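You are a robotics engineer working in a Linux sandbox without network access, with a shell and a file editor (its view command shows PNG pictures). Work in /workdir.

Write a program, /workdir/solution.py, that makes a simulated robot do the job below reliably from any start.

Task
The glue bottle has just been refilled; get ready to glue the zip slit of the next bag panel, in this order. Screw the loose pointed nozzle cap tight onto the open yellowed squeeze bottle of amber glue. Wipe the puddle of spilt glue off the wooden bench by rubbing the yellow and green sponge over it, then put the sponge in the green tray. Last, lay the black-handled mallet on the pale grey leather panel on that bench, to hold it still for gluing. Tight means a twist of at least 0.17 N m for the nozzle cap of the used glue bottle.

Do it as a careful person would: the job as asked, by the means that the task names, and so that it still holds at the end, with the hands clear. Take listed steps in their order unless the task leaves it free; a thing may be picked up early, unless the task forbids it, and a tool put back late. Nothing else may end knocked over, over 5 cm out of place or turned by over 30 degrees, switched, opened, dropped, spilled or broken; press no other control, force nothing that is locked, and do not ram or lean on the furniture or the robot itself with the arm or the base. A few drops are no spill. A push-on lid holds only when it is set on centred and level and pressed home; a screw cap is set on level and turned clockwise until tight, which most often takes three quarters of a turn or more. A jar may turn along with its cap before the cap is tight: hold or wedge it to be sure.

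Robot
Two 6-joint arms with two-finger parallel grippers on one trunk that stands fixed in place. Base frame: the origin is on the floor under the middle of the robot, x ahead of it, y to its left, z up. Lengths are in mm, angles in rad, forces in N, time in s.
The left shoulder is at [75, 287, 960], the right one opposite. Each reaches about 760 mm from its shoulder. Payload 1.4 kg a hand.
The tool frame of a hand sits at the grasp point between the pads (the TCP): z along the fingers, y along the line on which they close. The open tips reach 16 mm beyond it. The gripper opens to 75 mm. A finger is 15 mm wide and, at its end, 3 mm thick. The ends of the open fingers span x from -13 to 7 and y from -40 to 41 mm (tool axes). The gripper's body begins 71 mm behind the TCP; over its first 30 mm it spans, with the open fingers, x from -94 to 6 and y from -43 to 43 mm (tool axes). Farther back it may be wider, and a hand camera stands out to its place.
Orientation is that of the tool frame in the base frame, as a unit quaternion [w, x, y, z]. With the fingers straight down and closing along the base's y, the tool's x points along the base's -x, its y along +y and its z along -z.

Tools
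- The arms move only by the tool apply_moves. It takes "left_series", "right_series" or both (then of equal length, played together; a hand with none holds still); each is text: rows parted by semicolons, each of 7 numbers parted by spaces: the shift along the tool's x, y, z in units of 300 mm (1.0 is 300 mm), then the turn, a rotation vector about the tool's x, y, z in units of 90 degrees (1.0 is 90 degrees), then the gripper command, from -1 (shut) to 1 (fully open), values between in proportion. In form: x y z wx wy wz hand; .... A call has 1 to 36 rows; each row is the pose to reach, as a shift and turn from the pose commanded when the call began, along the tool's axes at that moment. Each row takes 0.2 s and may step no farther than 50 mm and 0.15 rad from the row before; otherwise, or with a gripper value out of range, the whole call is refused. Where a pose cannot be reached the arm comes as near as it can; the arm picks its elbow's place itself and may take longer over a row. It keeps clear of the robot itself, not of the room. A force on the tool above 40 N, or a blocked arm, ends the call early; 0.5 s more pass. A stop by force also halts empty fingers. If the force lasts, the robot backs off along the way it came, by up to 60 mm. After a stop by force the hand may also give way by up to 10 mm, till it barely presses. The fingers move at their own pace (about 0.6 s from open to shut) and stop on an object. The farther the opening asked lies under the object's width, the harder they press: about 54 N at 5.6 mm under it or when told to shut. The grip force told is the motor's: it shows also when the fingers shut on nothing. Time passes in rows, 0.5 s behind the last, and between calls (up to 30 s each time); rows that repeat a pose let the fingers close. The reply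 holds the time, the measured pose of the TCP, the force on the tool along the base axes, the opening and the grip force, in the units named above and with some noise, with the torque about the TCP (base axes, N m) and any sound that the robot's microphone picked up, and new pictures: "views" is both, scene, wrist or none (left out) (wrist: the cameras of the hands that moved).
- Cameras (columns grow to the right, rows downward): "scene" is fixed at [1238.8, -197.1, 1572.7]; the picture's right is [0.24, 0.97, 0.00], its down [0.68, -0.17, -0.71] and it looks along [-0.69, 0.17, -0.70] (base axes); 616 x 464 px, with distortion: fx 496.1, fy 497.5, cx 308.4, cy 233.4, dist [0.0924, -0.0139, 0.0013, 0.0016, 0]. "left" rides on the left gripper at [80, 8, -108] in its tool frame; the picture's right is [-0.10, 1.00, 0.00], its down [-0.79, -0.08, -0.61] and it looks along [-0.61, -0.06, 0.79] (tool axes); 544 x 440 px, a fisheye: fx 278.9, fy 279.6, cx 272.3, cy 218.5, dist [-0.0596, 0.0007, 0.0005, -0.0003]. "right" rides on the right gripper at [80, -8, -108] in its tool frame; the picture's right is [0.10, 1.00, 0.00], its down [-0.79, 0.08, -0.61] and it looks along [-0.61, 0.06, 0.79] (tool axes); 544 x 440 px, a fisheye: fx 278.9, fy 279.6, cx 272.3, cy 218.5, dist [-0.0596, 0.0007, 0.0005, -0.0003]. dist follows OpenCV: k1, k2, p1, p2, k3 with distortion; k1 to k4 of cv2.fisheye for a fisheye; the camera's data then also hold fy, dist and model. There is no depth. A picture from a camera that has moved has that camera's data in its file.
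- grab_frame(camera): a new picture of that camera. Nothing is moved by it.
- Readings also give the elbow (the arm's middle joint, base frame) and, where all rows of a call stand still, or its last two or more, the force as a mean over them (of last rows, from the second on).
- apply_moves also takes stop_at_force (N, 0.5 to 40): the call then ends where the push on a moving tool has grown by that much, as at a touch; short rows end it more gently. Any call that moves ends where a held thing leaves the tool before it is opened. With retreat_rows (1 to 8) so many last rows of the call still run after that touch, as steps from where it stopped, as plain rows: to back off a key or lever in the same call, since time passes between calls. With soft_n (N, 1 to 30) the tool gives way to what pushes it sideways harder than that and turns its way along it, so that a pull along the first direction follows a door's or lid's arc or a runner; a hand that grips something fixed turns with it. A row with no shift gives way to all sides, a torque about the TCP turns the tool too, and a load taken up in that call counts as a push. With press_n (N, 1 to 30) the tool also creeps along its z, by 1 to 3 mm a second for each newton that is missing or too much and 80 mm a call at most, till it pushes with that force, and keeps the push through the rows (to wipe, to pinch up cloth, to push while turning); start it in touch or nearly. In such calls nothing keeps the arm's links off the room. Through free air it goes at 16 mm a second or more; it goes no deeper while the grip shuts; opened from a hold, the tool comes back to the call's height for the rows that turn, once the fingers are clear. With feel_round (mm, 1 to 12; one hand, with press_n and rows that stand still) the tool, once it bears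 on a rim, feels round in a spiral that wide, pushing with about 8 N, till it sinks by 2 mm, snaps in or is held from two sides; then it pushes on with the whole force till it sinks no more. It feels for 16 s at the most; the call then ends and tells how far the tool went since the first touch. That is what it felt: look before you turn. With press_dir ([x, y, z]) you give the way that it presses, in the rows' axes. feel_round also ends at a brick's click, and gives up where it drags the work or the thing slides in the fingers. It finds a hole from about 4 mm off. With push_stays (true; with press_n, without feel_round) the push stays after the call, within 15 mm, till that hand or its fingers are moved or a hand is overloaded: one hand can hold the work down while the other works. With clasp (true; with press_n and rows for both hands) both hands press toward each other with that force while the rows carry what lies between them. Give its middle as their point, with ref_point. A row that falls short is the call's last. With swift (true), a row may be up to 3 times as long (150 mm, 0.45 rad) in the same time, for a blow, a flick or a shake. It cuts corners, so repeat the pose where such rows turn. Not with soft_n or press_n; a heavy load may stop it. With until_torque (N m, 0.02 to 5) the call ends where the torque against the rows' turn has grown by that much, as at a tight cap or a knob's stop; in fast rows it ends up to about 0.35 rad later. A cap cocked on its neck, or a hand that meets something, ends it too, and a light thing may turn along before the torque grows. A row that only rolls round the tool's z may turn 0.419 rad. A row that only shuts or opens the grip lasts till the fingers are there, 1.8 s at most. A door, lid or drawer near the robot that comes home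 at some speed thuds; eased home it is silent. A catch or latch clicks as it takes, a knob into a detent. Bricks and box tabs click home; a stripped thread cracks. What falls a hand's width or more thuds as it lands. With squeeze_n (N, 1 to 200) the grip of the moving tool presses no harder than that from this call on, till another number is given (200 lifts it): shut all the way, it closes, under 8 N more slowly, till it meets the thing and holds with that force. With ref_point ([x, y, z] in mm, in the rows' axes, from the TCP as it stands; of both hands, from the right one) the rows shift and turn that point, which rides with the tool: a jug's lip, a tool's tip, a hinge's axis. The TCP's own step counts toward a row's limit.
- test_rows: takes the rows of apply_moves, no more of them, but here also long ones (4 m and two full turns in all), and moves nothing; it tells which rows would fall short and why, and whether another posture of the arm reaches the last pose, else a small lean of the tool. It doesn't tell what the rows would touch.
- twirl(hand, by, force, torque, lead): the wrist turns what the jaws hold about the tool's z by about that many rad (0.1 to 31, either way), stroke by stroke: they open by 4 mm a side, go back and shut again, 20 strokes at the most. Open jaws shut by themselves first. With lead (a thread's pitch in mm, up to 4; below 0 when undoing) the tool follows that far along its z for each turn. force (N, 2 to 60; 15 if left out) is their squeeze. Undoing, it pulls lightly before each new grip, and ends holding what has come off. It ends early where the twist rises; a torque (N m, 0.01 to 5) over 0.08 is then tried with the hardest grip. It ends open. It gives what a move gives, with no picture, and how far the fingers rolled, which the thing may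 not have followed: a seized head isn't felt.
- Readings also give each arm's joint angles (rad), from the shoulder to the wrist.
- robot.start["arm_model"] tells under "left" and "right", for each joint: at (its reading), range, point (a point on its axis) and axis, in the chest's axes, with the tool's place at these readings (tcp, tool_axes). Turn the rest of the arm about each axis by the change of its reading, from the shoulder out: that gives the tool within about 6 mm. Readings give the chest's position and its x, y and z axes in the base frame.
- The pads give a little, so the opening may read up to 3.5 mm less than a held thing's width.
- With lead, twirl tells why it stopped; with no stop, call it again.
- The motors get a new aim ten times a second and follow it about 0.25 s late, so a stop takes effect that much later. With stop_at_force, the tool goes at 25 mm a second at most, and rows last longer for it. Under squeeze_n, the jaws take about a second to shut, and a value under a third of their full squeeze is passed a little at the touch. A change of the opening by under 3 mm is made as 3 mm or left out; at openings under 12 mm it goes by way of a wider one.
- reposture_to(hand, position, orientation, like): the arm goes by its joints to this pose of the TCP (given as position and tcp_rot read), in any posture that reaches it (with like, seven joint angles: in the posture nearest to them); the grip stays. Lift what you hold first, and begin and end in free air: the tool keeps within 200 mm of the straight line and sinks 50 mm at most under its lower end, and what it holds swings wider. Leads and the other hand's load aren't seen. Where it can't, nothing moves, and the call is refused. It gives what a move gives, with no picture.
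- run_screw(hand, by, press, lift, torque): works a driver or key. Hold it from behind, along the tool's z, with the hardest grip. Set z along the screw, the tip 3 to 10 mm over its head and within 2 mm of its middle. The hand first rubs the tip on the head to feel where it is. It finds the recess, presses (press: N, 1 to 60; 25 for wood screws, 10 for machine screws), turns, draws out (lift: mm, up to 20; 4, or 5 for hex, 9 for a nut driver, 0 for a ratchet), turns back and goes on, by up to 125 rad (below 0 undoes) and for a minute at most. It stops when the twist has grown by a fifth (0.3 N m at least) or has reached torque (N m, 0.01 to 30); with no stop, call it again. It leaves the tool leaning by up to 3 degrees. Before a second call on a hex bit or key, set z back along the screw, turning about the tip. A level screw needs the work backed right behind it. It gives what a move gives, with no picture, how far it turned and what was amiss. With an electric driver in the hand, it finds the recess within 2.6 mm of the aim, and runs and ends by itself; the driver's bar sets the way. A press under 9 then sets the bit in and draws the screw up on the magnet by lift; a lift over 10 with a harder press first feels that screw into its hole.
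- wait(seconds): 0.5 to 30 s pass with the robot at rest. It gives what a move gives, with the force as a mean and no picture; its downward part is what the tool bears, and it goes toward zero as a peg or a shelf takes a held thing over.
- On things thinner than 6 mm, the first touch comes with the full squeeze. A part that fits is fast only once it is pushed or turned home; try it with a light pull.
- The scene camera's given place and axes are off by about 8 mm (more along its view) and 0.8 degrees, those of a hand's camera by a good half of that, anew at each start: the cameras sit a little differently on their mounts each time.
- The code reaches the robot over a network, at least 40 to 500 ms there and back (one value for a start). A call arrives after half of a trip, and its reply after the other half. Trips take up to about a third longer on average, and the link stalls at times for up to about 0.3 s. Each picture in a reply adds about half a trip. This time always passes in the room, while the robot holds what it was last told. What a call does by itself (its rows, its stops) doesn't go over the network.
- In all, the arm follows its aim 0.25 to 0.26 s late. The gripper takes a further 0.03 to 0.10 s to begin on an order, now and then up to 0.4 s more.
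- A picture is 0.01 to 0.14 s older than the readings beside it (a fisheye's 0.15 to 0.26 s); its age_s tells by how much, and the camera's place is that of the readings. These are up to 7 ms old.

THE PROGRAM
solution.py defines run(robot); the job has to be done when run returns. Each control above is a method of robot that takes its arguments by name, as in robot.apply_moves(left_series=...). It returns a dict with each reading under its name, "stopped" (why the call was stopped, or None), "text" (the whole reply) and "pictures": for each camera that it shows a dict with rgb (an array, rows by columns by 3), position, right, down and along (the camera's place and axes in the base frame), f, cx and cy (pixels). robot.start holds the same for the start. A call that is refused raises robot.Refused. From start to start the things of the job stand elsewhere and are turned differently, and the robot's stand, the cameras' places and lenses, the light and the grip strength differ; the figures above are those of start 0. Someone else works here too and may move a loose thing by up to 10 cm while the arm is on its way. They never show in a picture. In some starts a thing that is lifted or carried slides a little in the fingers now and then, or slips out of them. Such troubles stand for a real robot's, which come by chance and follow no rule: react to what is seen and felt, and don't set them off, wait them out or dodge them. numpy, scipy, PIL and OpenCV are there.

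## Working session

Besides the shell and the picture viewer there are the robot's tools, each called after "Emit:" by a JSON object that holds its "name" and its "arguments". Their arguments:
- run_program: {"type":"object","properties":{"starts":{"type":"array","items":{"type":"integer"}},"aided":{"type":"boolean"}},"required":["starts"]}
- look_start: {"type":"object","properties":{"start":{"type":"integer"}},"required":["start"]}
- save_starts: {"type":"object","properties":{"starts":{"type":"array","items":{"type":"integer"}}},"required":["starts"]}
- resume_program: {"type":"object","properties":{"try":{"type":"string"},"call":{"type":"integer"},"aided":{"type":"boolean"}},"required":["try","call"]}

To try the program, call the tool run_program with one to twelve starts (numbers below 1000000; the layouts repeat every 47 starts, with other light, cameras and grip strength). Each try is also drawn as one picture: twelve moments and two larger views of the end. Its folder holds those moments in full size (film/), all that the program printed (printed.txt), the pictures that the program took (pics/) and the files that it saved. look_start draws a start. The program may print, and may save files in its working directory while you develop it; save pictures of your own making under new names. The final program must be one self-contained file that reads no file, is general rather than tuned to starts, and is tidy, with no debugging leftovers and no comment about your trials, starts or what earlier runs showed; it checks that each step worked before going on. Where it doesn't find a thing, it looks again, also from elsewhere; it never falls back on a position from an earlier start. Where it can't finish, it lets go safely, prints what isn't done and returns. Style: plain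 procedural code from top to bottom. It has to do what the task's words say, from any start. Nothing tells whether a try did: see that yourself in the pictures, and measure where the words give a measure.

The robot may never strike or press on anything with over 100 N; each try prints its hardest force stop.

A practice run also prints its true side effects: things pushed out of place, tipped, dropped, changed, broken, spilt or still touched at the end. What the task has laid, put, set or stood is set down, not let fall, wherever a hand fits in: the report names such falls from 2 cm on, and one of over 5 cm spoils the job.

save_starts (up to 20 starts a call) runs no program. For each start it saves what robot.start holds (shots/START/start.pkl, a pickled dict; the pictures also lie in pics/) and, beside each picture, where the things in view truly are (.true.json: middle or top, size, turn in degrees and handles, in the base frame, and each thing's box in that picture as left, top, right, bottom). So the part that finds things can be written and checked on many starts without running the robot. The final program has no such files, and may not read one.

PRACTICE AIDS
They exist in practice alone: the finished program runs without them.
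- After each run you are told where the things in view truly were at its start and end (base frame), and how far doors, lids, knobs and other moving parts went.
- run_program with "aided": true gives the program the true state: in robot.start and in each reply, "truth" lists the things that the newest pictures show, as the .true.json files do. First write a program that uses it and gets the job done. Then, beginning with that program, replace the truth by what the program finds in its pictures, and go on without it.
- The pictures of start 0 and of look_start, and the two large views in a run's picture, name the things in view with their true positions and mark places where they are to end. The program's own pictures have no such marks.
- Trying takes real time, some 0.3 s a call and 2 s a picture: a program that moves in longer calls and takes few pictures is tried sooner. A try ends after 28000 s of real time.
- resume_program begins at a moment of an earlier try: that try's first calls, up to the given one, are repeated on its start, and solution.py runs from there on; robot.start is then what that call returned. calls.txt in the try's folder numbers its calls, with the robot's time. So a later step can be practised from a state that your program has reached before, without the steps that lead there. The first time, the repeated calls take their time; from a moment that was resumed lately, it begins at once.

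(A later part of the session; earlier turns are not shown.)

```bash
cd /workdir && cat src/a_core.py src/b_body.py src/c_move.py
```

```text
"""Cap the glue bottle, wipe up the spilt glue, and weight the leather panel with the mallet.

The arms' readings are some degrees off, so every picture is first located against the grain of
the bench top. All places below are in that bench map's frame (mm, close to the base frame).
"""
import copy
import functools
import heapq
import itertools
from types import SimpleNamespace

import cv2
import numpy as np
from scipy.optimize import least_squares, minimize
from scipy.spatial.distance import cdist
from scipy.spatial.transform import Rotation

cv2.setNumThreads(1)

BENCH = 760.0                      # height of the bench top
UP = np.array([0.0, 0.0, 1.0])
FINGERS_DOWN = np.diag([-1.0, 1.0, -1.0])
JOINTS = [0, 1, 3, 4, 5, 6]        # the six real joints among the seven that are read
MIDDLE = np.array([0, 0.7, 1.3, 0.7, np.pi / 2, 0])    # their angles with the arm and hand straight ahead
OPEN_TIPS = np.array([[7.0, -39.3, 16.0], [7.0, 39.3, 16.0]])   # tool frame, corners facing the camera

CELL = 1.5                         # mm per cell of the bench map
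MAP_X, MAP_Y = np.arange(230, 1020, CELL), np.arange(-780, 680, CELL)
MAP_XY = np.stack(np.meshgrid(MAP_X, MAP_Y, indexing="ij"), -1).astype(np.float32)

world = SimpleNamespace(robot=None, read={}, arms={}, scene=None, grain=None, weight=None, things={},
                        puddle=None, glue=None, failed=[])


class Trouble(Exception):
    """A step cannot be finished."""


# ---------------------------------------------------------------- geometry and cameras

def turn(vector):
    return Rotation.from_rotvec(vector).as_matrix()


def rotvec(R):
    return Rotation.from_matrix(R).as_rotvec()


def about_up(angle):
    return np.array([[np.cos(angle), -np.sin(angle), 0], [np.sin(angle), np.cos(angle), 0], [0, 0, 1]])


def unit(v):
    return np.asarray(v, float) / (np.linalg.norm(v, axis=-1, keepdims=True) + 1e-12)


def heading(angle):
    return np.array([np.cos(angle), np.sin(angle)])


def direction(v):
    return np.arctan2(v[1], v[0])


def wrapped(angle, period=2 * np.pi):
    return (angle + period / 2) % period - period / 2


def spin(xy, angle):
    return np.asarray(xy)[..., :2] @ np.array([[np.cos(angle), np.sin(angle)], [-np.sin(angle), np.cos(angle)]])


def at(xy, height):
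    """The point(s) at that height over the bench."""
    xy = np.asarray(xy)[..., :2]
    return np.concatenate([xy, np.full(xy.shape[:-1] + (1,), BENCH + height, np.float32)], -1)


def hand_axes(yaw, lean=0.0, toward=None):
    """Fingers down with the hand's body toward yaw, then tips swung out by lean toward a heading."""
    toward = yaw if toward is None else toward
    return turn(lean * np.array([np.sin(toward), -np.cos(toward), 0])) @ about_up(yaw) @ FINGERS_DOWN


def to_pixels(view, X):
    """Pixels of points given in the camera's own axes."""
    d = view.dist
    if view.fisheye:
        r = np.hypot(X[..., 0], X[..., 1]) + 1e-6
        t = np.arctan2(r, X[..., 2])
        s = t * t
        k = t * (1 + s * (d[0] + s * (d[1] + s * (d[2] + s * d[3])))) / r
        x, y = X[..., 0] * k, X[..., 1] * k
    else:
        z = np.maximum(X[..., 2], 1.0)
        a, b = np.clip(X[..., 0] / z, -1.5, 1.5), np.clip(X[..., 1] / z, -1.5, 1.5)
        s = np.minimum(a * a + b * b, 1.5)
        k = 1 + s * (d[0] + s * (d[1] + s * d[4]))
        x = a * k + 2 * d[2] * a * b + d[3] * (s + 2 * a * a)
        y = b * k + d[2] * (s + 2 * b * b) + 2 * d[3] * a * b
    return np.stack([view.fx * x + view.cx, view.fy * y + view.cy], -1)


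def project(view, X):
    X = np.asarray(X, np.float32)
    return to_pixels(view, (X - view.p.astype(np.float32)) @ view.R.astype(np.float32))


def sample(image, uv, outside=0.0):
    """The image's values at these pixels, interpolated."""
    flat = np.asarray(uv, np.float32).reshape(-1, 2)
    grid = np.resize(flat, (len(flat) // 1024 + 1, 1024, 2))
    out = cv2.remap(image, grid, None, cv2.INTER_LINEAR, borderMode=cv2.BORDER_CONSTANT, borderValue=(outside,) * 4)
    return out.reshape((-1,) + image.shape[2:])[:len(flat)].reshape(uv.shape[:-1] + image.shape[2:])


def on_bench(rays, p, R):
    """Where rays (camera axes) from a camera at p, R meet the bench top."""
    v = rays @ R.T
    return p[:2] + v[:, :2] * ((BENCH - p[2]) / np.minimum(v[:, 2], -0.02))[:, None]


def rays_to(view, xy):
    return unit((at(xy, 0) - view.p) @ view.R)


def nudged(p, R, x):
    """A pose shifted by x[:3] and turned by x[3:], given as mm at a radius of 200 mm."""
    return p + x[:3], turn(x[3:] / 200) @ R


def pose_gap(p, R, p0, R0):
    return np.r_[p - p0, 200 * rotvec(R @ R0.T)]


def make_view(picture, name):
    """A picture with its lens, its pose as told, and its colours relative to the bench's."""
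    u, _, vt = np.linalg.svd(np.array([picture["right"], picture["down"], picture["along"]], float).T)
    view = SimpleNamespace(name=name, rgb=picture["rgb"], p=np.array(picture["position"], float), R=u @ vt,
                           fx=picture["f"], fy=picture.get("fy", picture["f"]), cx=picture["cx"], cy=picture["cy"],
                           dist=[float(d) for d in picture.get("dist", [0] * 5)],
                           fisheye=picture.get("model") == "fisheye", located=False)
    soft = np.log(cv2.GaussianBlur(view.rgb.astype(np.float32), (0, 0), 0.8) + 6)
    red, yellow, light = soft[..., 0] - soft[..., 1], soft[..., 1] - soft[..., 2], soft[..., 1]
    tan = (red > 0.03) & (red < 0.38) & (yellow > 0.2) & (yellow < 0.75) & (soft[..., 0] > np.log(120))
    if tan.sum() < 500:
        tan = light > np.median(light)
    view.red, view.yellow, view.light = (c - np.median(c[tan]) for c in (red, yellow, light))
    view.wood = (np.abs(view.red) < 0.07) & (np.abs(view.yellow) < 0.1) & (view.light > -0.5)
    return view


# ---------------------------------------------------------------- locating a camera by the bench's grain

def grain_of(view):
    """The bench's grain as this view shows it from above, and how finely it shows each cell."""
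    X = at(MAP_XY, 0)
    uv = project(view, X)
    far2 = ((X - view.p.astype(np.float32)) ** 2).sum(-1)
    pixel = far2 / (view.fx * float(view.p[2] - BENCH))
    wood = cv2.erode(view.wood.astype(np.uint8), np.ones((5, 5), np.uint8)).astype(np.float32)
    seen = ((sample(wood, uv) > 0.9) & (pixel < 6)).astype(np.float32)
    grey = np.log(view.rgb.astype(np.float32).mean(2) + 4)
    grey = sample(cv2.GaussianBlur(grey, (0, 0), 0.6), uv) * seen
    fine, broad = (cv2.GaussianBlur(grey, (0, 0), s) / (cv2.GaussianBlur(seen, (0, 0), s) + 1e-6) for s in (0.9, 4))
    grain = (fine - broad) * seen
    spread = 1.48 * np.median(np.abs(grain[seen > 0])) if seen.any() else 1.0
    grain = np.clip(grain / (spread + 1e-6), -3, 3)
    seen *= cv2.dilate(cv2.GaussianBlur(np.abs(grain), (0, 0), 1.5), np.ones((5, 5), np.uint8)) < 1.9   # no shadow rims
    return grain * seen, seen / (2 + pixel ** 2)


def match_grain(a, seen_a, b, seen_b, reach, stride=18):
    """Places in map a, and the places within reach cells of them where map b shows the same grain."""
    half = 15
    w = half + reach
    cover = [cv2.blur((s > 0).astype(np.float32), (2 * half + 1,) * 2) for s in (seen_a, seen_b)]
    pairs = []
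    for i, j in itertools.product(range(w, a.shape[0] - w, stride), range(w, a.shape[1] - w, stride)):
        if cover[0][i, j] < 0.65 or cover[1][i, j] < 0.55:
            continue
        s = cv2.matchTemplate(b[i - w:i + w + 1, j - w:j + w + 1], a[i - half:i + half + 1, j - half:j + half + 1],
                              cv2.TM_CCORR_NORMED)
        m, n = np.unravel_index(s.argmax(), s.shape)
        if s[m, n] > 0.28 and min(m, n) > 0 and max(m, n) < 2 * reach:
            peak = [0.5 * (lo - hi) / (lo - 2 * s[m, n] + hi - 1e-9)
                    for lo, hi in ((s[m - 1, n], s[m + 1, n]), (s[m, n - 1], s[m, n + 1]))]
            pairs.append([MAP_XY[i, j], MAP_XY[i, j] + CELL * (np.array([m, n]) + peak - reach)])
    pairs = np.array(pairs, float).reshape(-1, 2, 2)
    return pairs[:, 0], pairs[:, 1]


def fit_to_map(view, reach):
    """Move the view's pose till its grain lies on the map's. Tells whether that succeeded."""
    for k, cells in enumerate((reach, 5, 3)):
        here, there = match_grain(*grain_of(view), world.grain, world.weight, cells, 18 if k == 0 else 13)
        if len(here) < 10:
            return False
        if k == 0:
            _, agree = cv2.findHomography(here, there, cv2.RANSAC, 2.5, maxIters=4000)
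            if agree is None or agree.sum() < max(9, 0.2 * len(here)):
                return False
            here, there = here[agree.ravel() > 0], there[agree.ravel() > 0]
        rays = rays_to(view, here)
        fit = least_squares(lambda x: np.r_[(on_bench(rays, *nudged(view.p, view.R, x)) - there).ravel(), 0.02 * x],
                            np.zeros(6), loss="soft_l1" if k == 0 else "cauchy", f_scale=0.7)
        view.p, view.R = nudged(view.p, view.R, fit.x)
    view.support = int((np.linalg.norm(fit.fun[:-6].reshape(-1, 2), axis=1) < 1.3).sum())
    return view.support >= max(16, 0.4 * len(here))


def locate(view, widely=False):
    """Find the view's true pose from the one it has; widely, also from guesses some degrees away."""
    p, R = view.p, view.R
    guesses = sorted(itertools.product((0, -1, 1), repeat=3), key=np.linalg.norm) if widely else [(0, 0, 0)]
    for guess in guesses:
        view.p, view.R = p, turn(np.radians([3.5, 3.5, 5]) * guess) @ R
        if fit_to_map(view, 26 if widely else 14):
            view.located = True
            return True
    view.p, view.R = p, R
    return False


def add_to_map(view):
    grain, weight = grain_of(view)
    total = world.weight + weight
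    world.grain = (world.grain * world.weight + grain * weight) / (total + 1e-9)
    world.weight = total


# ---------------------------------------------------------------- the arms' kinematics

def make_arm(name, start):
    model = start["arm_model"][name]
    C, c = np.array(start["chest axes"]).T, np.array(start["chest position"])
    u, _, vt = np.linalg.svd(C @ np.array(model["tool_axes"]).T)
    arm = SimpleNamespace(name=name, zero=np.array(model["at"])[JOINTS], limits=np.array(model["range"])[JOINTS],
                          points=np.array(model["point"])[JOINTS] @ C.T + c,
                          axes=unit(np.array(model["axis"])[JOINTS] @ C.T), tcp=C @ model["tcp"] + c, tool=u @ vt,
                          bias=np.zeros(6), grip=1.0, load=None, burden=0.0)
    p, arm.middle_axes, points, axes = chain(arm, MIDDLE)
    wrist = points[5] + axes[5] * ((points[4] - points[5]) @ axes[5])
    arm.wrist = (wrist - p) @ arm.middle_axes
    arm.senses = np.sign(np.r_[axes[0, 2], axes[1:4, 1], axes[4] @ arm.middle_axes[:, 0], axes[5] @ arm.middle_axes[:, 2]])
    arm.links = np.diff([x - points[0, 0] - 1j * z for x, _, z in (*points[1:4], wrist)], prepend=0)   # in the arm's plane
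    arm.aim, arm.aimed, arm.trail = read_pose(arm), read_joints(arm), np.zeros(6)
    view = make_view(start["pictures"][name], name)
    arm.lens_p, arm.lens_R = arm.aim[1].T @ (view.p - arm.aim[0]), arm.aim[1].T @ view.R
    return arm


def chain(arm, q):
    """The tool's place and axes at these joint angles, and each joint's point and axis."""
    R, t, points, axes = np.eye(3), np.zeros(3), [], []
    for step, point, axis in zip(turn(arm.axes * (q - arm.zero)[:, None]), arm.points, arm.axes):
        points.append(R @ point + t)
        axes.append(R @ axis)
        t, R = t + R @ (point - step @ point), R @ step
    return R @ arm.tcp + t, R @ arm.tool, np.array(points), np.array(axes)


def bearing(arm, p):
    return direction(p[:2] - arm.points[0, :2])


def joints_for(arm, p, R, margin=0.06):
    """True joint angles for a pose, elbow up and clear of the limits, or None."""
    wrist = p + R @ arm.wrist
    yaw = bearing(arm, wrist)
    M = arm.middle_axes.T @ about_up(-yaw) @ R
    pitch, swing, roll = np.arctan2(M[0, 2], M[2, 2]), np.arcsin(np.clip(-M[1, 2], -1, 1)), np.arctan2(M[1, 0], M[1, 1])
    shoulder, upper, fore, last = arm.links
    span = np.linalg.norm((wrist - arm.points[0])[:2]) - 1j * wrist[2] - shoulder - last * np.exp(1j * pitch)
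    cosine = (abs(span) ** 2 - abs(upper) ** 2 - abs(fore) ** 2) / (2 * abs(upper * fore))
    if abs(cosine) > 1:
        return None
    elbow = np.arccos(cosine) - np.angle(fore / upper)
    lift = np.angle(span / (upper + fore * np.exp(1j * elbow)))
    q = MIDDLE + arm.senses * [yaw, lift, elbow, wrapped(pitch - lift - elbow), swing, roll]
    inside = (q > arm.limits[:, 0] + arm.bias + margin) & (q < arm.limits[:, 1] + arm.bias - margin)
    return q if inside.all() and q[2] > 0.38 else None


def read_joints(arm):
    return np.array(world.read[arm.name + "_joint angles"])[JOINTS]


def true_joints(arm):
    return read_joints(arm) + arm.bias


def read_pose(arm):
    w, x, y, z = world.read[arm.name + "_tcp_rot"]
    return np.array(world.read[arm.name + "_position"]), Rotation.from_quat([x, y, z, w]).as_matrix()


def tool_pose(arm):
    """Where the tool truly is: the reading, corrected by the joints' known bias."""
    q = read_joints(arm)
    p, R = chain(arm, q + arm.bias)[:2]
    return read_pose(arm)[0] + p - chain(arm, q)[0], R


def camera_pose(arm, p, R):
    return p + R @ arm.lens_p, R @ arm.lens_R


def opening(arm):
    return world.read[arm.name + "_opening"]


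# ---------------------------------------------------------------- the robot's body and what stands in its way

# Each thing as upright blocks in its own frame: x, y, half length, half width, corner radius, height.
BLOCKS = {"bottle": [(0, 0, 32, 32, 32, 90), (0, 0, 24, 24, 24, 98), (0, 0, 16, 16, 16, 121)],
          "cap": [(0, 0, 16, 16, 16, 15), (0, 0, 5, 5, 5, 67)],
          "tray": [(0, 0, 91, 91, 8, 25)],
          "panel": [(0, 0, 107, 72, 14, 5)],
          "sponge": [(0, 0, 46, 31, 8, 32)],
          "mallet": [(-109, 0, 15.5, 42.5, 6, 32), (-52, 0, 43, 6.5, 0, 22), (57, 0, 68, 11.5, 8, 28)]}


def outside(xy, blocks):
    """Distance of points from each block's footprint, below 0 inside it."""
    blocks = np.asarray(blocks, float)
    d = np.abs(xy[..., None, :] - blocks[:, :2]) - blocks[:, 2:4] + blocks[:, 4:5]
    return np.linalg.norm(np.maximum(d, 0), axis=-1) + np.minimum(d.max(-1), 0) - blocks[:, 4]


@functools.cache
def bare_hand(side, width):
    balls = [(x, y, -80, 21, 0) for x in (-77, -55, -33, -11) for y in (-26, 0, 26)]
    balls += [(-44, 0, -105, 32, 0), (-44, 0, -135, 34, 0), (84, side * 8, -115, 17, 0)]
    balls += [(x, side * 8, -114, 8, 0) for x in (5, 20, 35, 50, 65)]
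    for finger in (-1, 1):
        balls += [(x, finger * (width / 2 + 10), -51, 11, 0) for x in range(-82, 0, 16)]
        for z in (14, 9, 2, -7, -19, -33):
            r, back = 1.5 + (16 - z) * 0.147, 13 + (16 - z) * 0.55
            balls += [(x, finger * (width / 2 + r), z, r, 1) for x in np.linspace(r - back, 8 - r, 4)]
    return np.array(balls, float)


def hand_balls(arm, width, grasp=None):
    """Balls (x, y, z, radius; tool frame) round the hand at this opening and round what it holds in this grasp.

    A fifth number is 1 for the parts that are meant to touch things: the fingers and the load.
    """
    balls = [bare_hand(1 if arm.name == "left" else -1, round(width))]
    for x, y, length, across, _, height in BLOCKS[grasp.name] if grasp else []:
        r = min(length, across, height / 2)
        spots = (np.linspace(r - half, half - r, int(1.4 * half / r)) for half in (length, across))
        balls += [(*([x + u, y + v, height - r] - grasp.p) @ grasp.R, r, 1) for u, v in itertools.product(*spots)]
    return np.vstack(balls)


def own_balls(arm):
    return hand_balls(arm, opening(arm), arm.load)


def body_balls(arm, q, hand):
    """The hand's balls and more round the arm, in the base frame, at these true joint angles."""
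    p, R, points, axes = chain(arm, q)
    wrist = points[5] - 35 * R[:, 2]
    elbow = points[2] + 35 * np.cross(unit(points[3] - points[2]), axes[2])
    links = [np.linspace([*wrist, 36, 0], [*wrist + 1.7 * (points[4] - wrist), 39, 0], 3),
             np.linspace([*wrist, 36, 0], [*points[3], 40, 0], 3)[1:],
             np.linspace([*points[3], 40, 0], [*elbow, 48, 0], 7)[1:],
             np.linspace([*points[2], 50, 0], [*points[1], 44, 0], 6)[1:]]
    return np.vstack([np.c_[hand[:, :3] @ R.T + p, hand[:, 3:]]] + links)


def other_balls(arm):
    other = world.arms["left" if arm.name == "right" else "right"]
    return body_balls(other, true_joints(other), own_balls(other))


def gap_between(a, b):
    return (cdist(a[:, :3], b[:, :3]) - a[:, 3:4] - b[:, 3]).min()


def gap_to(balls, thing):
    beside = outside(spin(balls[:, :2] - thing.xy, -thing.yaw), BLOCKS[thing.name])
    above = balls[:, 2:3] - BENCH - thing.base - np.array(BLOCKS[thing.name])[:, 5]
    return (np.hypot(beside.clip(0), above.clip(0)) + np.maximum(beside, above).clip(None, 0) - balls[:, 3:4]).min()


def clearance(balls, touching=()):
    """Least gap between balls and the bench or the things; fingers and load may meet the ones named."""
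    rigid = balls[balls[:, 4] == 0]
    part = rigid if "bench" in touching else balls
    return min([(part[:, 2] - part[:, 3]).min() - BENCH]
               + [gap_to(rigid if thing.name in touching else balls, thing) for thing in world.things.values()])


def room(arm, poses, hand, touching=()):
    """Least clearance of the arm over these poses; far below 0 if one of them is out of reach."""
    postures = list(itertools.takewhile(lambda q: q is not None, (joints_for(arm, *pose) for pose in poses)))
    if len(postures) < len(poses):
        return -1000.0
    balls = np.vstack([body_balls(arm, q, hand) for q in postures])
    return min(clearance(balls, touching), gap_between(balls, other_balls(arm)))


# ---------------------------------------------------------------- moving

STIFFNESS = np.array([70, 70, 70, 20, 20, 20.0])      # of the joints, N m per rad
DRAG = np.array([2, 11, 5, 3.5, 3.5, 4]) / 1000       # rad by which friction makes each joint trail


def note(reply):
    world.read.update({key: value for key, value in reply.items() if key != "pictures"})
    return reply


def play(arm, poses, **options):
    """Send poses (as the arm reads them) as rows, in as many calls as it takes."""
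    for first in range(0, len(poses), 36):
        p0, R0 = arm.aim
        rows = [np.r_[R0.T @ (p - p0) / 300, rotvec(R0.T @ R) / (np.pi / 2), arm.grip]
                for p, R in poses[first:first + 36]]
        text = "; ".join(" ".join(f"{v:.5f}" for v in row) for row in rows)
        stopped = note(world.robot.apply_moves(**{arm.name + "_series": text}, **options))["stopped"]
        arm.aim = poses[first:first + 36][-1]
        if stopped:
            arm.aim, arm.aimed, arm.trail = read_pose(arm), read_joints(arm), np.zeros(6)
            raise Trouble(f"the {arm.name} arm stopped: {stopped}")


def set_grip(arm, width, squeeze=200):
    """Open or shut the fingers to a width in mm (0 shuts them on whatever is there)."""
    arm.grip = 2 * width / 75 - 1
    play(arm, [arm.aim] * 4, squeeze_n=squeeze)


def between(start, end, step):
    """Poses along the straight line from one pose to another, without the first."""
    shift, twist = end[0] - start[0], rotvec(end[1] @ start[1].T)
    n = int(max(np.linalg.norm(shift) / step, np.linalg.norm(twist) / min(0.13, step / 150))) + 1
    return [(start[0] + shift * k / n, turn(twist * k / n) @ start[1]) for k in range(1, n + 1)]


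def need_joints(arm, p, R):
    q = joints_for(arm, p, R, 0.02)
    if q is None:
        raise Trouble(f"the {arm.name} hand cannot reach {np.round(p)}")
    return q


def give(arm, q, force=(0, 0, 0)):
    """How far beyond q the soft joints have to be aimed to bear the load and to press with a force."""
    p, _, points, axes = chain(arm, q)
    return np.cross(axes, p - points) @ (force + arm.burden * UP) / 1000 / STIFFNESS


def go(arm, aims, step):
    """Aim the joints at these true angles in turn, by straight lines in rows of at most step mm."""
    poses = [arm.aim]
    for q in aims:
        arm.aimed, arm.trail = q - arm.bias, np.clip(arm.trail + q - arm.bias - arm.aimed, -DRAG, DRAG)
        poses += between(poses[-1], chain(arm, arm.aimed)[:2], step)
    play(arm, poses[1:] + poses[-1:])


def steer(arm, p, R):
    """Step to a pose near by. What friction and load made the arm miss by last time is allowed for."""
    q, now = need_joints(arm, p, R), true_joints(arm)
    missed = arm.aimed - read_joints(arm) - arm.trail - give(arm, now)
    trail = np.where(np.abs(q - now) > 0.0008, np.sign(q - now) * DRAG, arm.trail)
    go(arm, [q + trail + 0.75 * missed + give(arm, q)], 15)


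def drive(arm, poses, press=0.0, rub=0.0, step=20):
    """Follow poses while pressing down with so many newtons, and pushing along the way with rub."""
    qs, aims = [true_joints(arm)] + [need_joints(arm, *pose) for pose in poses], []
    for a, b in zip(qs, qs[1:]):
        along = (chain(arm, b)[0] - chain(arm, a)[0]) * [1, 1, 0]
        force = rub * along / max(3.0, np.linalg.norm(along)) - press * UP
        aims.append(b + give(arm, b, force) + DRAG * np.clip((b - a) / 0.002, -1, 1))
    go(arm, aims, step)


def joint_line(arm, a, b, step):
    """Joint angles from a to b, without a, so close that tool and load move about step mm from one to the next."""
    n = int(np.abs(b - a) @ [600, 500, 400, 280, 230, 150] * 0.6 / step) + 1
    return np.linspace(a, b, n + 1)[1:]


def route(arm, start, goal, hand):
    """The lowest clear way between two postures, as the postures at its corners, and the least gap on it."""
    others = other_balls(arm)

    def gap(q):
        balls = body_balls(arm, q, hand)
        return min(clearance(balls), gap_between(balls, others))

    ends = [(gap(q), chain(arm, q)[0]) for q in (start, goal)]
    best = (-np.inf, None, -np.inf)
    for lift in (0, 0.07, 0.14, 0.22, 0.3, 0.4, 0.52, 0.65):
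        corners = [q - [0, lift, 0, 0, 0, 0] for q in (start, goal) if lift] + [goal]
        path = np.vstack([joint_line(arm, a, b, 14) for a, b in zip([start] + corners, corners)])
        gaps = np.array([gap(q) for q in path])
        wanted = [min(32, *(g + 0.15 * np.linalg.norm(chain(arm, q)[0] - p) for g, p in ends)) - 4 for q in path]
        best = max(best, ((gaps - wanted).min(), corners, gaps.min()), key=lambda way: way[0])
        if best[0] >= 0:
            break
    return best[1:]


def travel(arm, p, R):
    """Go to a pose by a way that keeps clear of everything."""
    start = true_joints(arm)
    corners, gap = route(arm, start, need_joints(arm, p, R), own_balls(arm))
    if gap < min(2.0, clearance(body_balls(arm, start, own_balls(arm))) - 3):
        raise Trouble(f"the {arm.name} hand finds no clear way to {np.round(p)}")
    aims = []
    for a, b in zip([start] + corners, corners):
        aims += [q + give(arm, q) for q in joint_line(arm, a, b, 22 if arm.load else 34)]
        aims += aims[-1:] * 2
    go(arm, aims, 48)
```

```bash
cd /workdir && cat src/d_look.py src/e_find.py
```

```text
# ---------------------------------------------------------------- looking

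# Where each hand looks over the bench from, as x, y, yaw and lean in degrees. It rests at the last place.
LOOKOUTS = {"left": [(400, 80, -25, 12), (500, 220, 10, 28), (380, 380, 0, 10)],
            "right": [(400, -100, 25, 12), (520, -220, -10, 30), (400, -440, -5, 12)]}


def go_to_lookout(arm, index=-1):
    x, y, yaw, lean = LOOKOUTS[arm.name][index]
    travel(arm, at([x, y], 235), hand_axes(np.radians(yaw), np.radians(lean)))


def view_of(reply, name):
    """The view from a reply's picture, with both arms' postures at that moment."""
    view = make_view(reply["pictures"][name], name)
    view.bodies = {arm.name: (read_joints(arm), own_balls(arm)) for arm in world.arms.values()}
    return view


def snap(arm):
    """A picture from the hand's camera, posed by the arm's readings."""
    view = view_of(world.robot.grab_frame(camera=arm.name), arm.name)
    view.q = read_joints(arm)
    view.p, view.R = camera_pose(arm, *tool_pose(arm))
    return view


def learn_bias(arm, view):
    """Change the joints' bias, as little as will do, so that the readings agree with a located view."""
    shift = read_pose(arm)[0] - chain(arm, read_joints(arm))[0]

    def gaps(x):
        p, R = chain(arm, view.q + arm.bias + x / 200)[:2]
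        return np.r_[pose_gap(view.p, view.R, *camera_pose(arm, p + shift, R)), 0.08 * x]

    arm.bias = arm.bias + least_squares(gaps, np.zeros(6)).x / 200


def look(arm):
    """A located picture from the hand's camera; it also brings the arm's bias up to date."""
    view = snap(arm)
    if locate(view):
        learn_bias(arm, view)
    return sort_pixels(view)


def look_from_scene():
    view = view_of(world.robot.grab_frame(camera="scene"), "scene")
    view.p, view.R, view.located = world.scene.p, world.scene.R, True
    return sort_pixels(view)


def fingertip(red, guess):
    """The pixel of the dark fingertip that points up the picture near a guess, or None."""
    u0, v0 = int(guess[0]) - 32, int(guess[1]) - 30
    patch = cv2.resize(red[v0:v0 + 76, u0:u0 + 65], None, fx=4, fy=4, interpolation=cv2.INTER_CUBIC)
    dark = patch < np.mean(np.percentile(patch, [5, 80]))
    n, labels, stats, _ = cv2.connectedComponentsWithStats(dark.astype(np.uint8))
    if n < 2:
        return None
    rows, columns = np.nonzero(labels == 1 + stats[1:, cv2.CC_STAT_AREA].argmax())
    top = rows.min()
    if top < 8 or not 30 < (rows == top + 40).sum() < 70:
        return None
    return np.array([u0 + (columns[rows < top + 12].mean() + 0.5) / 4 - 0.5, v0 + top / 4 - 0.5])


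def find_camera_mount(arm, views):
    """Place the hand's camera on the tool by where it sees its own open fingertips."""
    def tips_from(lens_p):
        return to_pixels(views[0], (OPEN_TIPS - lens_p) @ arm.lens_R)

    reds = [view.rgb[..., 0].astype(np.float32) for view in views]
    tips = []
    for guess in tips_from(arm.lens_p):
        found = [tip for tip in (fingertip(red, guess) for red in reds + [np.max(reds, 0)]) if tip is not None]
        if not found:
            raise Trouble(f"the {arm.name} camera does not show its fingertips")
        tips.append(np.median(found, 0))
    arm.lens_p = least_squares(lambda p: (tips_from(p) - tips).ravel(), arm.lens_p).x


def adjust_survey(views):
    """Refine the poses of all survey pictures and the arms' biases together, then redraw the map."""
    grains = [grain_of(view) for view in views]
    links = []
    for i, j in itertools.combinations(range(len(views)), 2):
        here, there = match_grain(*grains[i], *grains[j], 4, 24)
        if len(here) > 5:
            links.append((i, j, rays_to(views[i], here), rays_to(views[j], there)))
    arms = list(world.arms.values())

    def gaps(x):
        x = x.reshape(-1, 6)
        poses = [nudged(view.p, view.R, d) for view, d in zip(views, x)]
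        scale = np.mean([(view.p[2] - BENCH) / (p[2] - BENCH) for view, (p, _) in zip(views, poses)])
        out = [scale * (on_bench(a, *poses[i]) - on_bench(b, *poses[j])).ravel() for i, j, a, b in links]
        out = [np.sign(e) * np.sqrt(np.log1p((e / 0.5) ** 2)) for e in out] + [0.1 * x[0]]
        for arm, bias in zip(arms, x[-2:]):
            out.append(bias / 8)
            out += [1.5 * pose_gap(*pose, *camera_pose(arm, *chain(arm, view.q + bias / 200)[:2]))
                    for view, pose in zip(views, poses) if view.name == arm.name]
        return np.concatenate(out)

    start = np.r_[np.zeros(6 * len(views)), 200 * arms[0].bias, 200 * arms[1].bias]
    x = least_squares(gaps, start, ftol=1e-5, max_nfev=25).x.reshape(-1, 6)
    for arm, bias in zip(arms, x[-2:]):
        arm.bias = bias / 200
    world.weight = np.zeros_like(world.weight)
    for view, d in zip(views, x):
        view.p, view.R = nudged(view.p, view.R, d)
        add_to_map(view)


def survey():
    """Look over the bench with all three cameras, map its grain and calibrate both arms."""
    start = world.robot.start
    note(start)
    world.arms = {name: make_arm(name, start) for name in ("left", "right")}
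    world.scene = view_of(start, "scene")
    world.grain, world.weight = grain_of(world.scene)
    waiting = []
    for arm in world.arms.values():
        views = []
        for index in range(3):
            go_to_lookout(arm, index)
            views.append(snap(arm))
        find_camera_mount(arm, views)
        waiting += views
    done = [world.scene]
    for widely in (False, True, False, True):
        for view in [view for view in waiting if not view.located]:
            arm = world.arms[view.name]
            view.p, view.R = camera_pose(arm, *chain(arm, view.q + arm.bias)[:2])
            if locate(view) or (widely and locate(view, True)):
                learn_bias(arm, view)
                add_to_map(view)
                done.append(view)
    if {view.name for view in done} != {"scene", "left", "right"}:
        raise Trouble("the hand cameras could not be located over the bench")
    adjust_survey(done)
    return [sort_pixels(view) for view in done]


# ---------------------------------------------------------------- finding the things

# Outlines of the turned things, as (height, long radius, short radius).
BOTTLE = np.array([(0, 27, 23.3), (5.5, 31.8, 27.6), (84.5, 32, 28.1), (89.5, 28.5, 24.8), (101, 15.3, 14.5),
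                   (102.5, 12.5, 12.5), (118, 11.8, 11.8)])
CAP = np.array([(0, 15.8, 15.8), (15, 15.5, 15.5), (15.5, 6, 6), (23, 5.5, 5.5), (67, 2, 2)], float)
MALLET_HEAD = np.array([(0, 10.5, 10.5), (1.5, 13.3, 13.3), (5, 15, 15), (80, 15, 15), (83.5, 13.3, 13.3), (85, 10.5, 10.5)])
MALLET_GRIP = np.array([(0, 8, 8), (35, 11.3, 11.3), (70, 11.8, 11.8), (130, 9.5, 9.5), (134, 7, 7)])


def contour(view, shape, foot, frame):
    """Points on the silhouette of a turned thing, their pixels, and the normals there."""
    def radii(heights):
        return (np.interp(heights, shape[:, 0], shape[:, k], 1e-3, 1e-3) for k in (1, 2))

    heights, angle = np.union1d(shape[:, 0], np.arange(0, shape[-1, 0], 2.0)), np.arange(0, 2 * np.pi, 0.04)
    a, b = radii(heights)
    X = np.stack([np.outer(a, np.cos(angle)), np.outer(b, np.sin(angle)), np.outer(heights, angle ** 0)], -1)
    X, tangent = X.reshape(-1, 3), (np.roll(X, -1, 1) - np.roll(X, 1, 1)).reshape(-1, 3)
    for steps in (np.array([0.7, 2]), np.arange(3, 130, 2.0)):
        on_ray = X[:, None] + unit(X - (view.p - foot) @ frame)[:, None] * np.r_[steps, -steps][:, None]
        a, b = radii(on_ray[..., 2])
        keep = np.hypot(on_ray[..., 0] / a, on_ray[..., 1] / b).min(1) > 0.999
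        X, tangent = X[keep], tangent[keep]
    X, tangent = X @ frame.T + foot, tangent @ frame.T
    uv = project(view, X)
    normal = unit((project(view, X + tangent) - project(view, X - tangent))[:, ::-1] * [1, -1])
    first = np.unique(np.round(uv / 2).astype(int), axis=0, return_index=True)[1]
    return X[first], uv[first], normal[first]


def edge_table(view, uv, normal, offsets):
    """How clearly the colour changes across each of these points, at each offset along its normal."""
    if not hasattr(view, "colour"):
        log = np.log(view.rgb.astype(np.float32) + 12)
        view.colour = cv2.GaussianBlur(np.dstack([log[..., 1], 2 * (log[..., 0] - log[..., 1]),
                                                  2 * (log[..., 1] - log[..., 2])]), (0, 0), 0.7)
    spots = uv[:, None] + normal[:, None] * offsets[:, None]
    across, along = normal[:, None], normal[:, None, ::-1] * [1, -1]
    change = sum(sample(view.colour, spots + across + s * along) - sample(view.colour, spots - across + s * along)
                 for s in (-1, 0, 1)) / 3
    strength = np.linalg.norm(change, axis=-1)
    return strength / (0.06 + cv2.dilate(strength.astype(np.float32), np.ones((1, 25), np.uint8)))


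def fit_round(views, shape, foot, reach, frame=np.eye(3), ways=np.eye(3)[:2], usable=None):
    """Shift a round thing along the given ways till its silhouettes lie on edges. Gives its foot and the fit, 0 to 1."""
    foot, offsets = np.array(foot, float), np.arange(-30, 30.01, 0.25)
    for span in (reach, min(reach, 2.0)):
        steps = np.linspace(-span, span, 33 if len(ways) < 3 else 17)
        shifts = np.array(list(itertools.product(steps, repeat=len(ways)))) @ ways
        total, count = 0, 0
        for view in views:
            X, uv, normal = contour(view, shape, foot, frame)
            keep = sample(np.ones(view.wood.shape, np.float32), uv) > 0.99
            if usable:
                keep &= usable(view, X, uv)
            X, uv, normal = X[keep], uv[keep], normal[keep]
            if len(X):
                rate = np.stack([((project(view, X + e) - uv) * normal).sum(1) for e in np.eye(3)])
                index = np.clip(np.round((shifts @ rate - offsets[0]) / 0.25), 0, len(offsets) - 1).astype(int)
                total = total + edge_table(view, uv, normal, offsets)[np.arange(len(X)), index].sum(1)
                count += len(X)
        if count < 20:
            return foot, 0.0
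        foot = foot + shifts[total.argmax()]
    return foot, total.max() / count


# How it looks from above: (colour, height, blocks that show it, width of the band round them that does not).
LOOKS = {"bottle": [("amber", height, [(0, 0, 30, 30, 30, 0)], 14) for height in (3, 25, 50, 75)],
         "cap": [("pale", 15, [(0, 0, 15, 15, 15, 0)], 14), ("other", 8, [(0, 0, 17, 17, 17, 0)], 14),
                 ("other", 36, [(0, 0, 3, 3, 3, 0)], 0)],
         "sponge": [("green", 28, BLOCKS["sponge"], 12)],
         "tray": [("green", 24, BLOCKS["tray"], 14)],
         "panel": [("pale", 4, BLOCKS["panel"], 14)],
         "mallet": [("solid", 15, BLOCKS["mallet"], 12), ("dark", 13, BLOCKS["mallet"][2:], 10)]}
SYMMETRY = {"bottle": 0, "cap": 0, "sponge": np.pi, "tray": np.pi / 2, "panel": np.pi, "mallet": 2 * np.pi}


def sort_pixels(view):
    """Class the view's pixels by colour, and note which of them the robot does not hide."""
    red, yellow, light = view.red, view.yellow, view.light
    kinds = {"green": red < -0.35, "dark": (light < -0.9) & (red > -0.35), "glue": (red > 0.11) & (yellow > 0.28),
             "pale": (yellow < -0.12) & (red > -0.35) & (light > -0.7),
             "amber": (light + yellow.clip(None, 0) < -0.16) & (light > -1.25) & (red > -0.12) & (yellow < 0.25),
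             "other": (np.abs(red) > 0.09) | (np.abs(yellow) > 0.11) | (light < -0.45), "any": np.isfinite(light),
             "foam": (red > -0.25) & (yellow > 0.1)}
    kinds["solid"] = kinds["other"] & ~(kinds["pale"] & (light > -0.5))
    view.kinds = {kind: 2 * mask.astype(np.float32) - 1 for kind, mask in kinds.items()}
    rows, columns = np.indices(red.shape)
    view.free = (np.hypot(columns - view.cx, rows - view.cy) < (view.fx * 0.97 if view.fisheye else 1e4)).astype(np.float32)
    for arm in world.arms.values():
        q, hand = view.bodies[arm.name]
        balls = body_balls(arm, q + arm.bias, hand)
        X = (balls[:, :3] - view.p) @ view.R
        for uv, radius, far, ahead in zip(to_pixels(view, X), balls[:, 3], np.linalg.norm(X, axis=1), X[:, 2]):
            if far > radius + 30 and ahead > 0:
                cv2.circle(view.free, (int(uv[0]), int(uv[1])), int(view.fx * (radius + 3) / far + 3), 0, -1)
    return view


def votes(views, kind, xy, height):
    """How far the views agree, -1 to 1, that these places at that height show that colour; 0 where none sees."""
    X = at(xy, height).astype(np.float32)
    total, weights = 0, 0.03
    for view in views:
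        uv = project(view, X)
        pixel = ((X - view.p.astype(np.float32)) ** 2).sum(-1) / (view.fx * float(view.p[2] - BENCH - height))
        weight = sample(view.free, uv) / (1 + (pixel / 2) ** 2)
        total, weights = total + weight * sample(view.kinds[kind], uv), weights + weight
    return total / weights


def lattice(middle, half, cell):
    x, y = (np.arange(-(h // cell), h // cell + 1) * cell for h in np.broadcast_to(half, 2))
    return (np.stack(np.meshgrid(x, y, indexing="ij"), -1) + middle).astype(np.float32)


def stencil(xy, blocks, band):
    """Weights that sum to 1 in size: above 0 on the blocks, below 0 in the band round them."""
    d = outside(xy, blocks).min(-1)
    inner, outer = np.clip(0.5 - d / 2, 0, 1), np.clip(0.5 + d / 2, 0, 1) * (d < band) * (band > 0)
    return ((inner / inner.sum() - outer / (outer.sum() + 1e-6)) / (2 if band else 1)).astype(np.float32)


def judged(name, views, xy, yaw):
    """A thing supposed at a place, with how much of it the views see and how well they bear it out."""
    size = max(np.hypot(abs(b[0]) + b[2], b[3]) for b in BLOCKS[name]) + 16
    own = lattice(0, size, 2.0)
    score, seen = 0, 0
    for kind, height, blocks, band in LOOKS[name]:
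        weights = stencil(own, blocks, band) / len(LOOKS[name])
        spots = xy + spin(own[weights != 0], yaw)
        score += votes(views, kind, spots, height) @ weights[weights != 0]
        seen += votes(views, "any", spots, height) @ np.abs(weights[weights != 0])
    return SimpleNamespace(name=name, xy=np.array(xy, float), yaw=yaw, base=0.0, fit=1.0, seen=seen,
                           score=score / (0.3 + 0.7 * seen))


def candidates(name, views, middle, half, count):
    """The places and turns at which the views look most like the thing, best first."""
    size = max(np.hypot(abs(b[0]) + b[2], b[3]) for b in BLOCKS[name]) + 16
    cell = 2.0 if size < 70 else 4.0
    xy, own = lattice(middle, half + size, cell), lattice(0, size, cell)
    layers = [votes(views, kind, xy, height) for kind, height, _, _ in LOOKS[name]]
    yaws = np.arange(0, SYMMETRY[name] + 1e-3, 14 / size)
    scores = np.array([sum(cv2.filter2D(layer, -1, stencil(spin(own, -yaw), *look[2:]), borderType=cv2.BORDER_CONSTANT)
                           for layer, look in zip(layers, LOOKS[name])) for yaw in yaws])
    best = np.where((np.abs(xy - middle) <= half).all(-1), scores.max(0), -np.inf)
    found = []
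    for _ in range(count):
        i, j = np.unravel_index(best.argmax(), best.shape)
        found.append(judged(name, views, xy[i, j], yaws[scores[:, i, j].argmax()]))
        best[np.linalg.norm(xy - xy[i, j], axis=-1) < 30] = -np.inf
    return found


def fit_flat(thing, views):
    """Refine the place and turn of a low thing till its outline lies on the edges of its colours."""
    own = lattice(0, 150, 2.0).reshape(-1, 2)
    parts = []
    for kind, height, blocks, band in LOOKS[thing.name]:
        layer = cv2.GaussianBlur(votes(views, kind, lattice(thing.xy, 170, 1.0), height), (0, 0), 1.2)
        d = outside(own, blocks).min(-1)
        parts.append((layer, own[np.abs(d) < 6], -np.tanh(d[np.abs(d) < 6])))

    def misfit(x):
        return -sum((sample(layer, (spin(xy, thing.yaw + x[2] / 60) + x[:2] + 170)[:, ::-1]) * sign).mean()
                    for layer, xy, sign in parts)

    x = minimize(misfit, np.zeros(3), method="Nelder-Mead",
                 options=dict(initial_simplex=np.vstack([np.zeros(3), 3 * np.eye(3)]), xatol=0.1, fatol=1e-3)).x
    thing.xy, thing.yaw = thing.xy + x[:2], thing.yaw + x[2] / 60


def unhidden(view, X, uv):
    return sample(view.free, uv) > 0.5


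def nearest_views(views, xy):
    return sorted(views, key=lambda view: np.linalg.norm(view.p - at(xy, 0)) / view.fx)[:3]


def fit_upright(thing, views, doubt=20):
    """Refine the place of the cap or the bottle, and the oval bottle's turn, by their silhouettes."""
    views = nearest_views(views, thing.xy)
    shape, foot, oval = (CAP if thing.name == "cap" else BOTTLE), at(thing.xy, thing.base), 0.0
    for reach, turns in ((doubt, [0]), (min(doubt, 6), (0, 60, 120)), (2.5, (0, -30, 30, -15, 15))):
        yaws = oval + np.radians(turns if thing.name == "bottle" else [0])
        fits = [(*fit_round(views, shape, foot, reach, about_up(yaw), usable=unhidden), yaw) for yaw in yaws]
        foot, thing.fit, oval = max(fits, key=lambda fit: fit[1])
    thing.xy = foot[:2]


def fit_mallet(thing, views, doubt=30):
    """Refine the mallet's place by the silhouettes of its head and its grip."""
    views = nearest_views(views, thing.xy)
    for shifts in (lattice(0, [doubt, doubt / 2], 14.0).reshape(-1, 2), np.zeros((1, 2))):
        along, across, up = about_up(thing.yaw).T
        ways = np.array([along, across])
        ends = at(thing.xy, thing.base + 15) + (shifts - [109, 42.5]) @ ways
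        heads = [fit_round(views, MALLET_HEAD, end, 8, np.c_[up, along, across], ways, unhidden) for end in ends]
        end, head_fit = max(heads, key=lambda fit: fit[1])
        head = end + 42.5 * across
        grip, grip_fit = fit_round(views, MALLET_GRIP, head + 99 * along - 3.5 * up, 16, np.c_[across, up, along], ways[1:], unhidden)
        thing.yaw += np.arctan2((grip - head) @ across, 166)
        thing.xy, thing.fit = head[:2] + 109 * heading(thing.yaw), (2 * head_fit + grip_fit) / 3


# ---------------------------------------------------------------- keeping track of the things

LEAST = {"bottle": 0.25, "cap": 0.5, "sponge": 0.55, "tray": 0.5, "panel": 0.62, "mallet": 0.3}   # score of a find
FITS = {"bottle": fit_upright, "cap": fit_upright, "mallet": fit_mallet}      # of the things known by their silhouettes
TRAY_FLOOR, PANEL_TOP = 3.0, 3.0
CAP_FOOT = 106.0                   # height of the screwed-on cap's lower edge
WHOLE_BENCH = np.array([600, -50]), np.array([330, 600])      # its middle and half its size


def find(name, views, middle, half):
    """The thing as the views show it within half of a place, or None."""
    found = [thing for thing in candidates(name, views, middle, half, 3 if name in FITS else 1) if thing.score > LEAST[name]]
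    for thing in found:
        FITS.get(name, fit_flat)(thing, views)
    return max((thing for thing in found if thing.fit > 0.55), key=lambda thing: thing.score + thing.fit, default=None)


def beyond(name, xy):
    """How far these places lie outside a flat thing, below 0 if they lie over it."""
    return outside(spin(xy - known(name).xy, -known(name).yaw), BLOCKS[name])[..., 0]


def in_place(thing, views):
    """The thing judged where it was last seen, and whether the views show it there."""
    same = judged(thing.name, views, thing.xy, thing.yaw)
    if thing.name not in FITS:
        return same, same.score > LEAST[thing.name]
    FITS[thing.name](same, views, 3)
    return same, same.fit > 0.55 and same.score > LEAST[thing.name] - 0.15


def move_to(thing, new):
    """Give a thing a new place. Tells the change in mm."""
    twist = wrapped(new.yaw - thing.yaw, SYMMETRY[thing.name] or 2 * np.pi)
    change = np.linalg.norm(new.xy - thing.xy) + 60 * abs(twist)
    thing.xy, thing.yaw = new.xy, thing.yaw + twist
    if thing.name == "bottle" and capped():
        world.things["cap"].xy = new.xy
    return change


def refind(name, views):
    """Bring a thing's place up to date. Tells the change in mm."""
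    thing = known(name)
    same, there = in_place(thing, views)
    new = find(name, views, thing.xy, 130)
    if there and (not new or new.score + 2 * new.fit < same.score + 2 * same.fit + 0.1):
        new = same
    if not new:
        raise Trouble(f"the {name} is not where it was")
    return move_to(thing, new)


def capped():
    return "cap" in world.things and world.things["cap"].base > 50


def find_cap_on_bottle(views):
    """Look for the cap on the bottle's neck, and bring both places up to date. Tells whether it is there."""
    bottle = known("bottle")
    foot, fit = fit_round(nearest_views(views, bottle.xy), CAP, at(bottle.xy, CAP_FOOT + 3), 8, ways=np.eye(3), usable=unhidden)
    if fit > 0.5:
        bottle.xy = foot[:2]
        world.things["cap"] = SimpleNamespace(name="cap", xy=bottle.xy, yaw=0.0, base=foot[2] - BENCH)
    return fit > 0.5


def check_on(name, views):
    """Find a thing again, and any other that has plainly been moved. Tells the largest change in mm."""
    changes = [refind(name, views)]
    for thing in world.things.values():
        if thing.name != name and (thing.name != "cap" or not capped()):
            same, there = in_place(thing, views)
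            new = None if there or same.seen < 0.6 else find(thing.name, views, thing.xy, 130)
            if new and new.seen > 0.6 and new.score + new.fit > same.score + same.fit + 0.3:
                changes.append(move_to(thing, new))
    return max(changes)


def glue_shown(views, xy):
    """The views' votes for glue at these places, without what the amber bottle hides."""
    views = copy.deepcopy(views)
    for view in views:
        for height in range(10, 110, 10):
            X = at(world.things["bottle"].xy, height)
            radius = view.fx * 38 / np.linalg.norm(X - view.p)
            cv2.circle(view.free, tuple(int(c) for c in project(view, X)), int(radius), 0, -1)
    return votes(views, "glue", xy, 0)


def find_puddle(views):
    """Places 2 mm apart that cover the largest patch of glue on the bench, or None."""
    xy = lattice(*WHOLE_BENCH, 2.0)
    mask = cv2.morphologyEx((glue_shown(views, xy) > 0.2).astype(np.uint8), cv2.MORPH_OPEN, np.ones((3, 3), np.uint8))
    count, labels, stats, _ = cv2.connectedComponentsWithStats(cv2.morphologyEx(mask, cv2.MORPH_CLOSE, np.ones((7, 7), np.uint8)))
    if count < 2 or stats[1:, cv2.CC_STAT_AREA].max() < 300:
        return None
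    return xy[labels == 1 + stats[1:, cv2.CC_STAT_AREA].argmax()]


def take_stock(views):
    """Search the whole bench for everything."""
    world.things.pop("cap", None)
    for name in BLOCKS:
        thing = None if name == "cap" and find_cap_on_bottle(views) else find(name, views, *WHOLE_BENCH)
        if thing:
            world.things[name] = thing
            if name in ("sponge", "mallet") and "panel" in world.things and beyond("panel", thing.xy) < 40:
                thing.base = PANEL_TOP
    if world.puddle is None:
        world.puddle = world.glue = find_puddle(views)


def look_round():
    """Look over the whole bench again from all lookouts."""
    views = []
    for arm in world.arms.values():
        for index in range(3):
            go_to_lookout(arm, index)
            views.append(look(arm))
    take_stock([view for view in views if view.located] + [look_from_scene()])


def known(name):
    if name not in world.things:
        raise Trouble(f"the {name} has not been found")
    return world.things[name]
```

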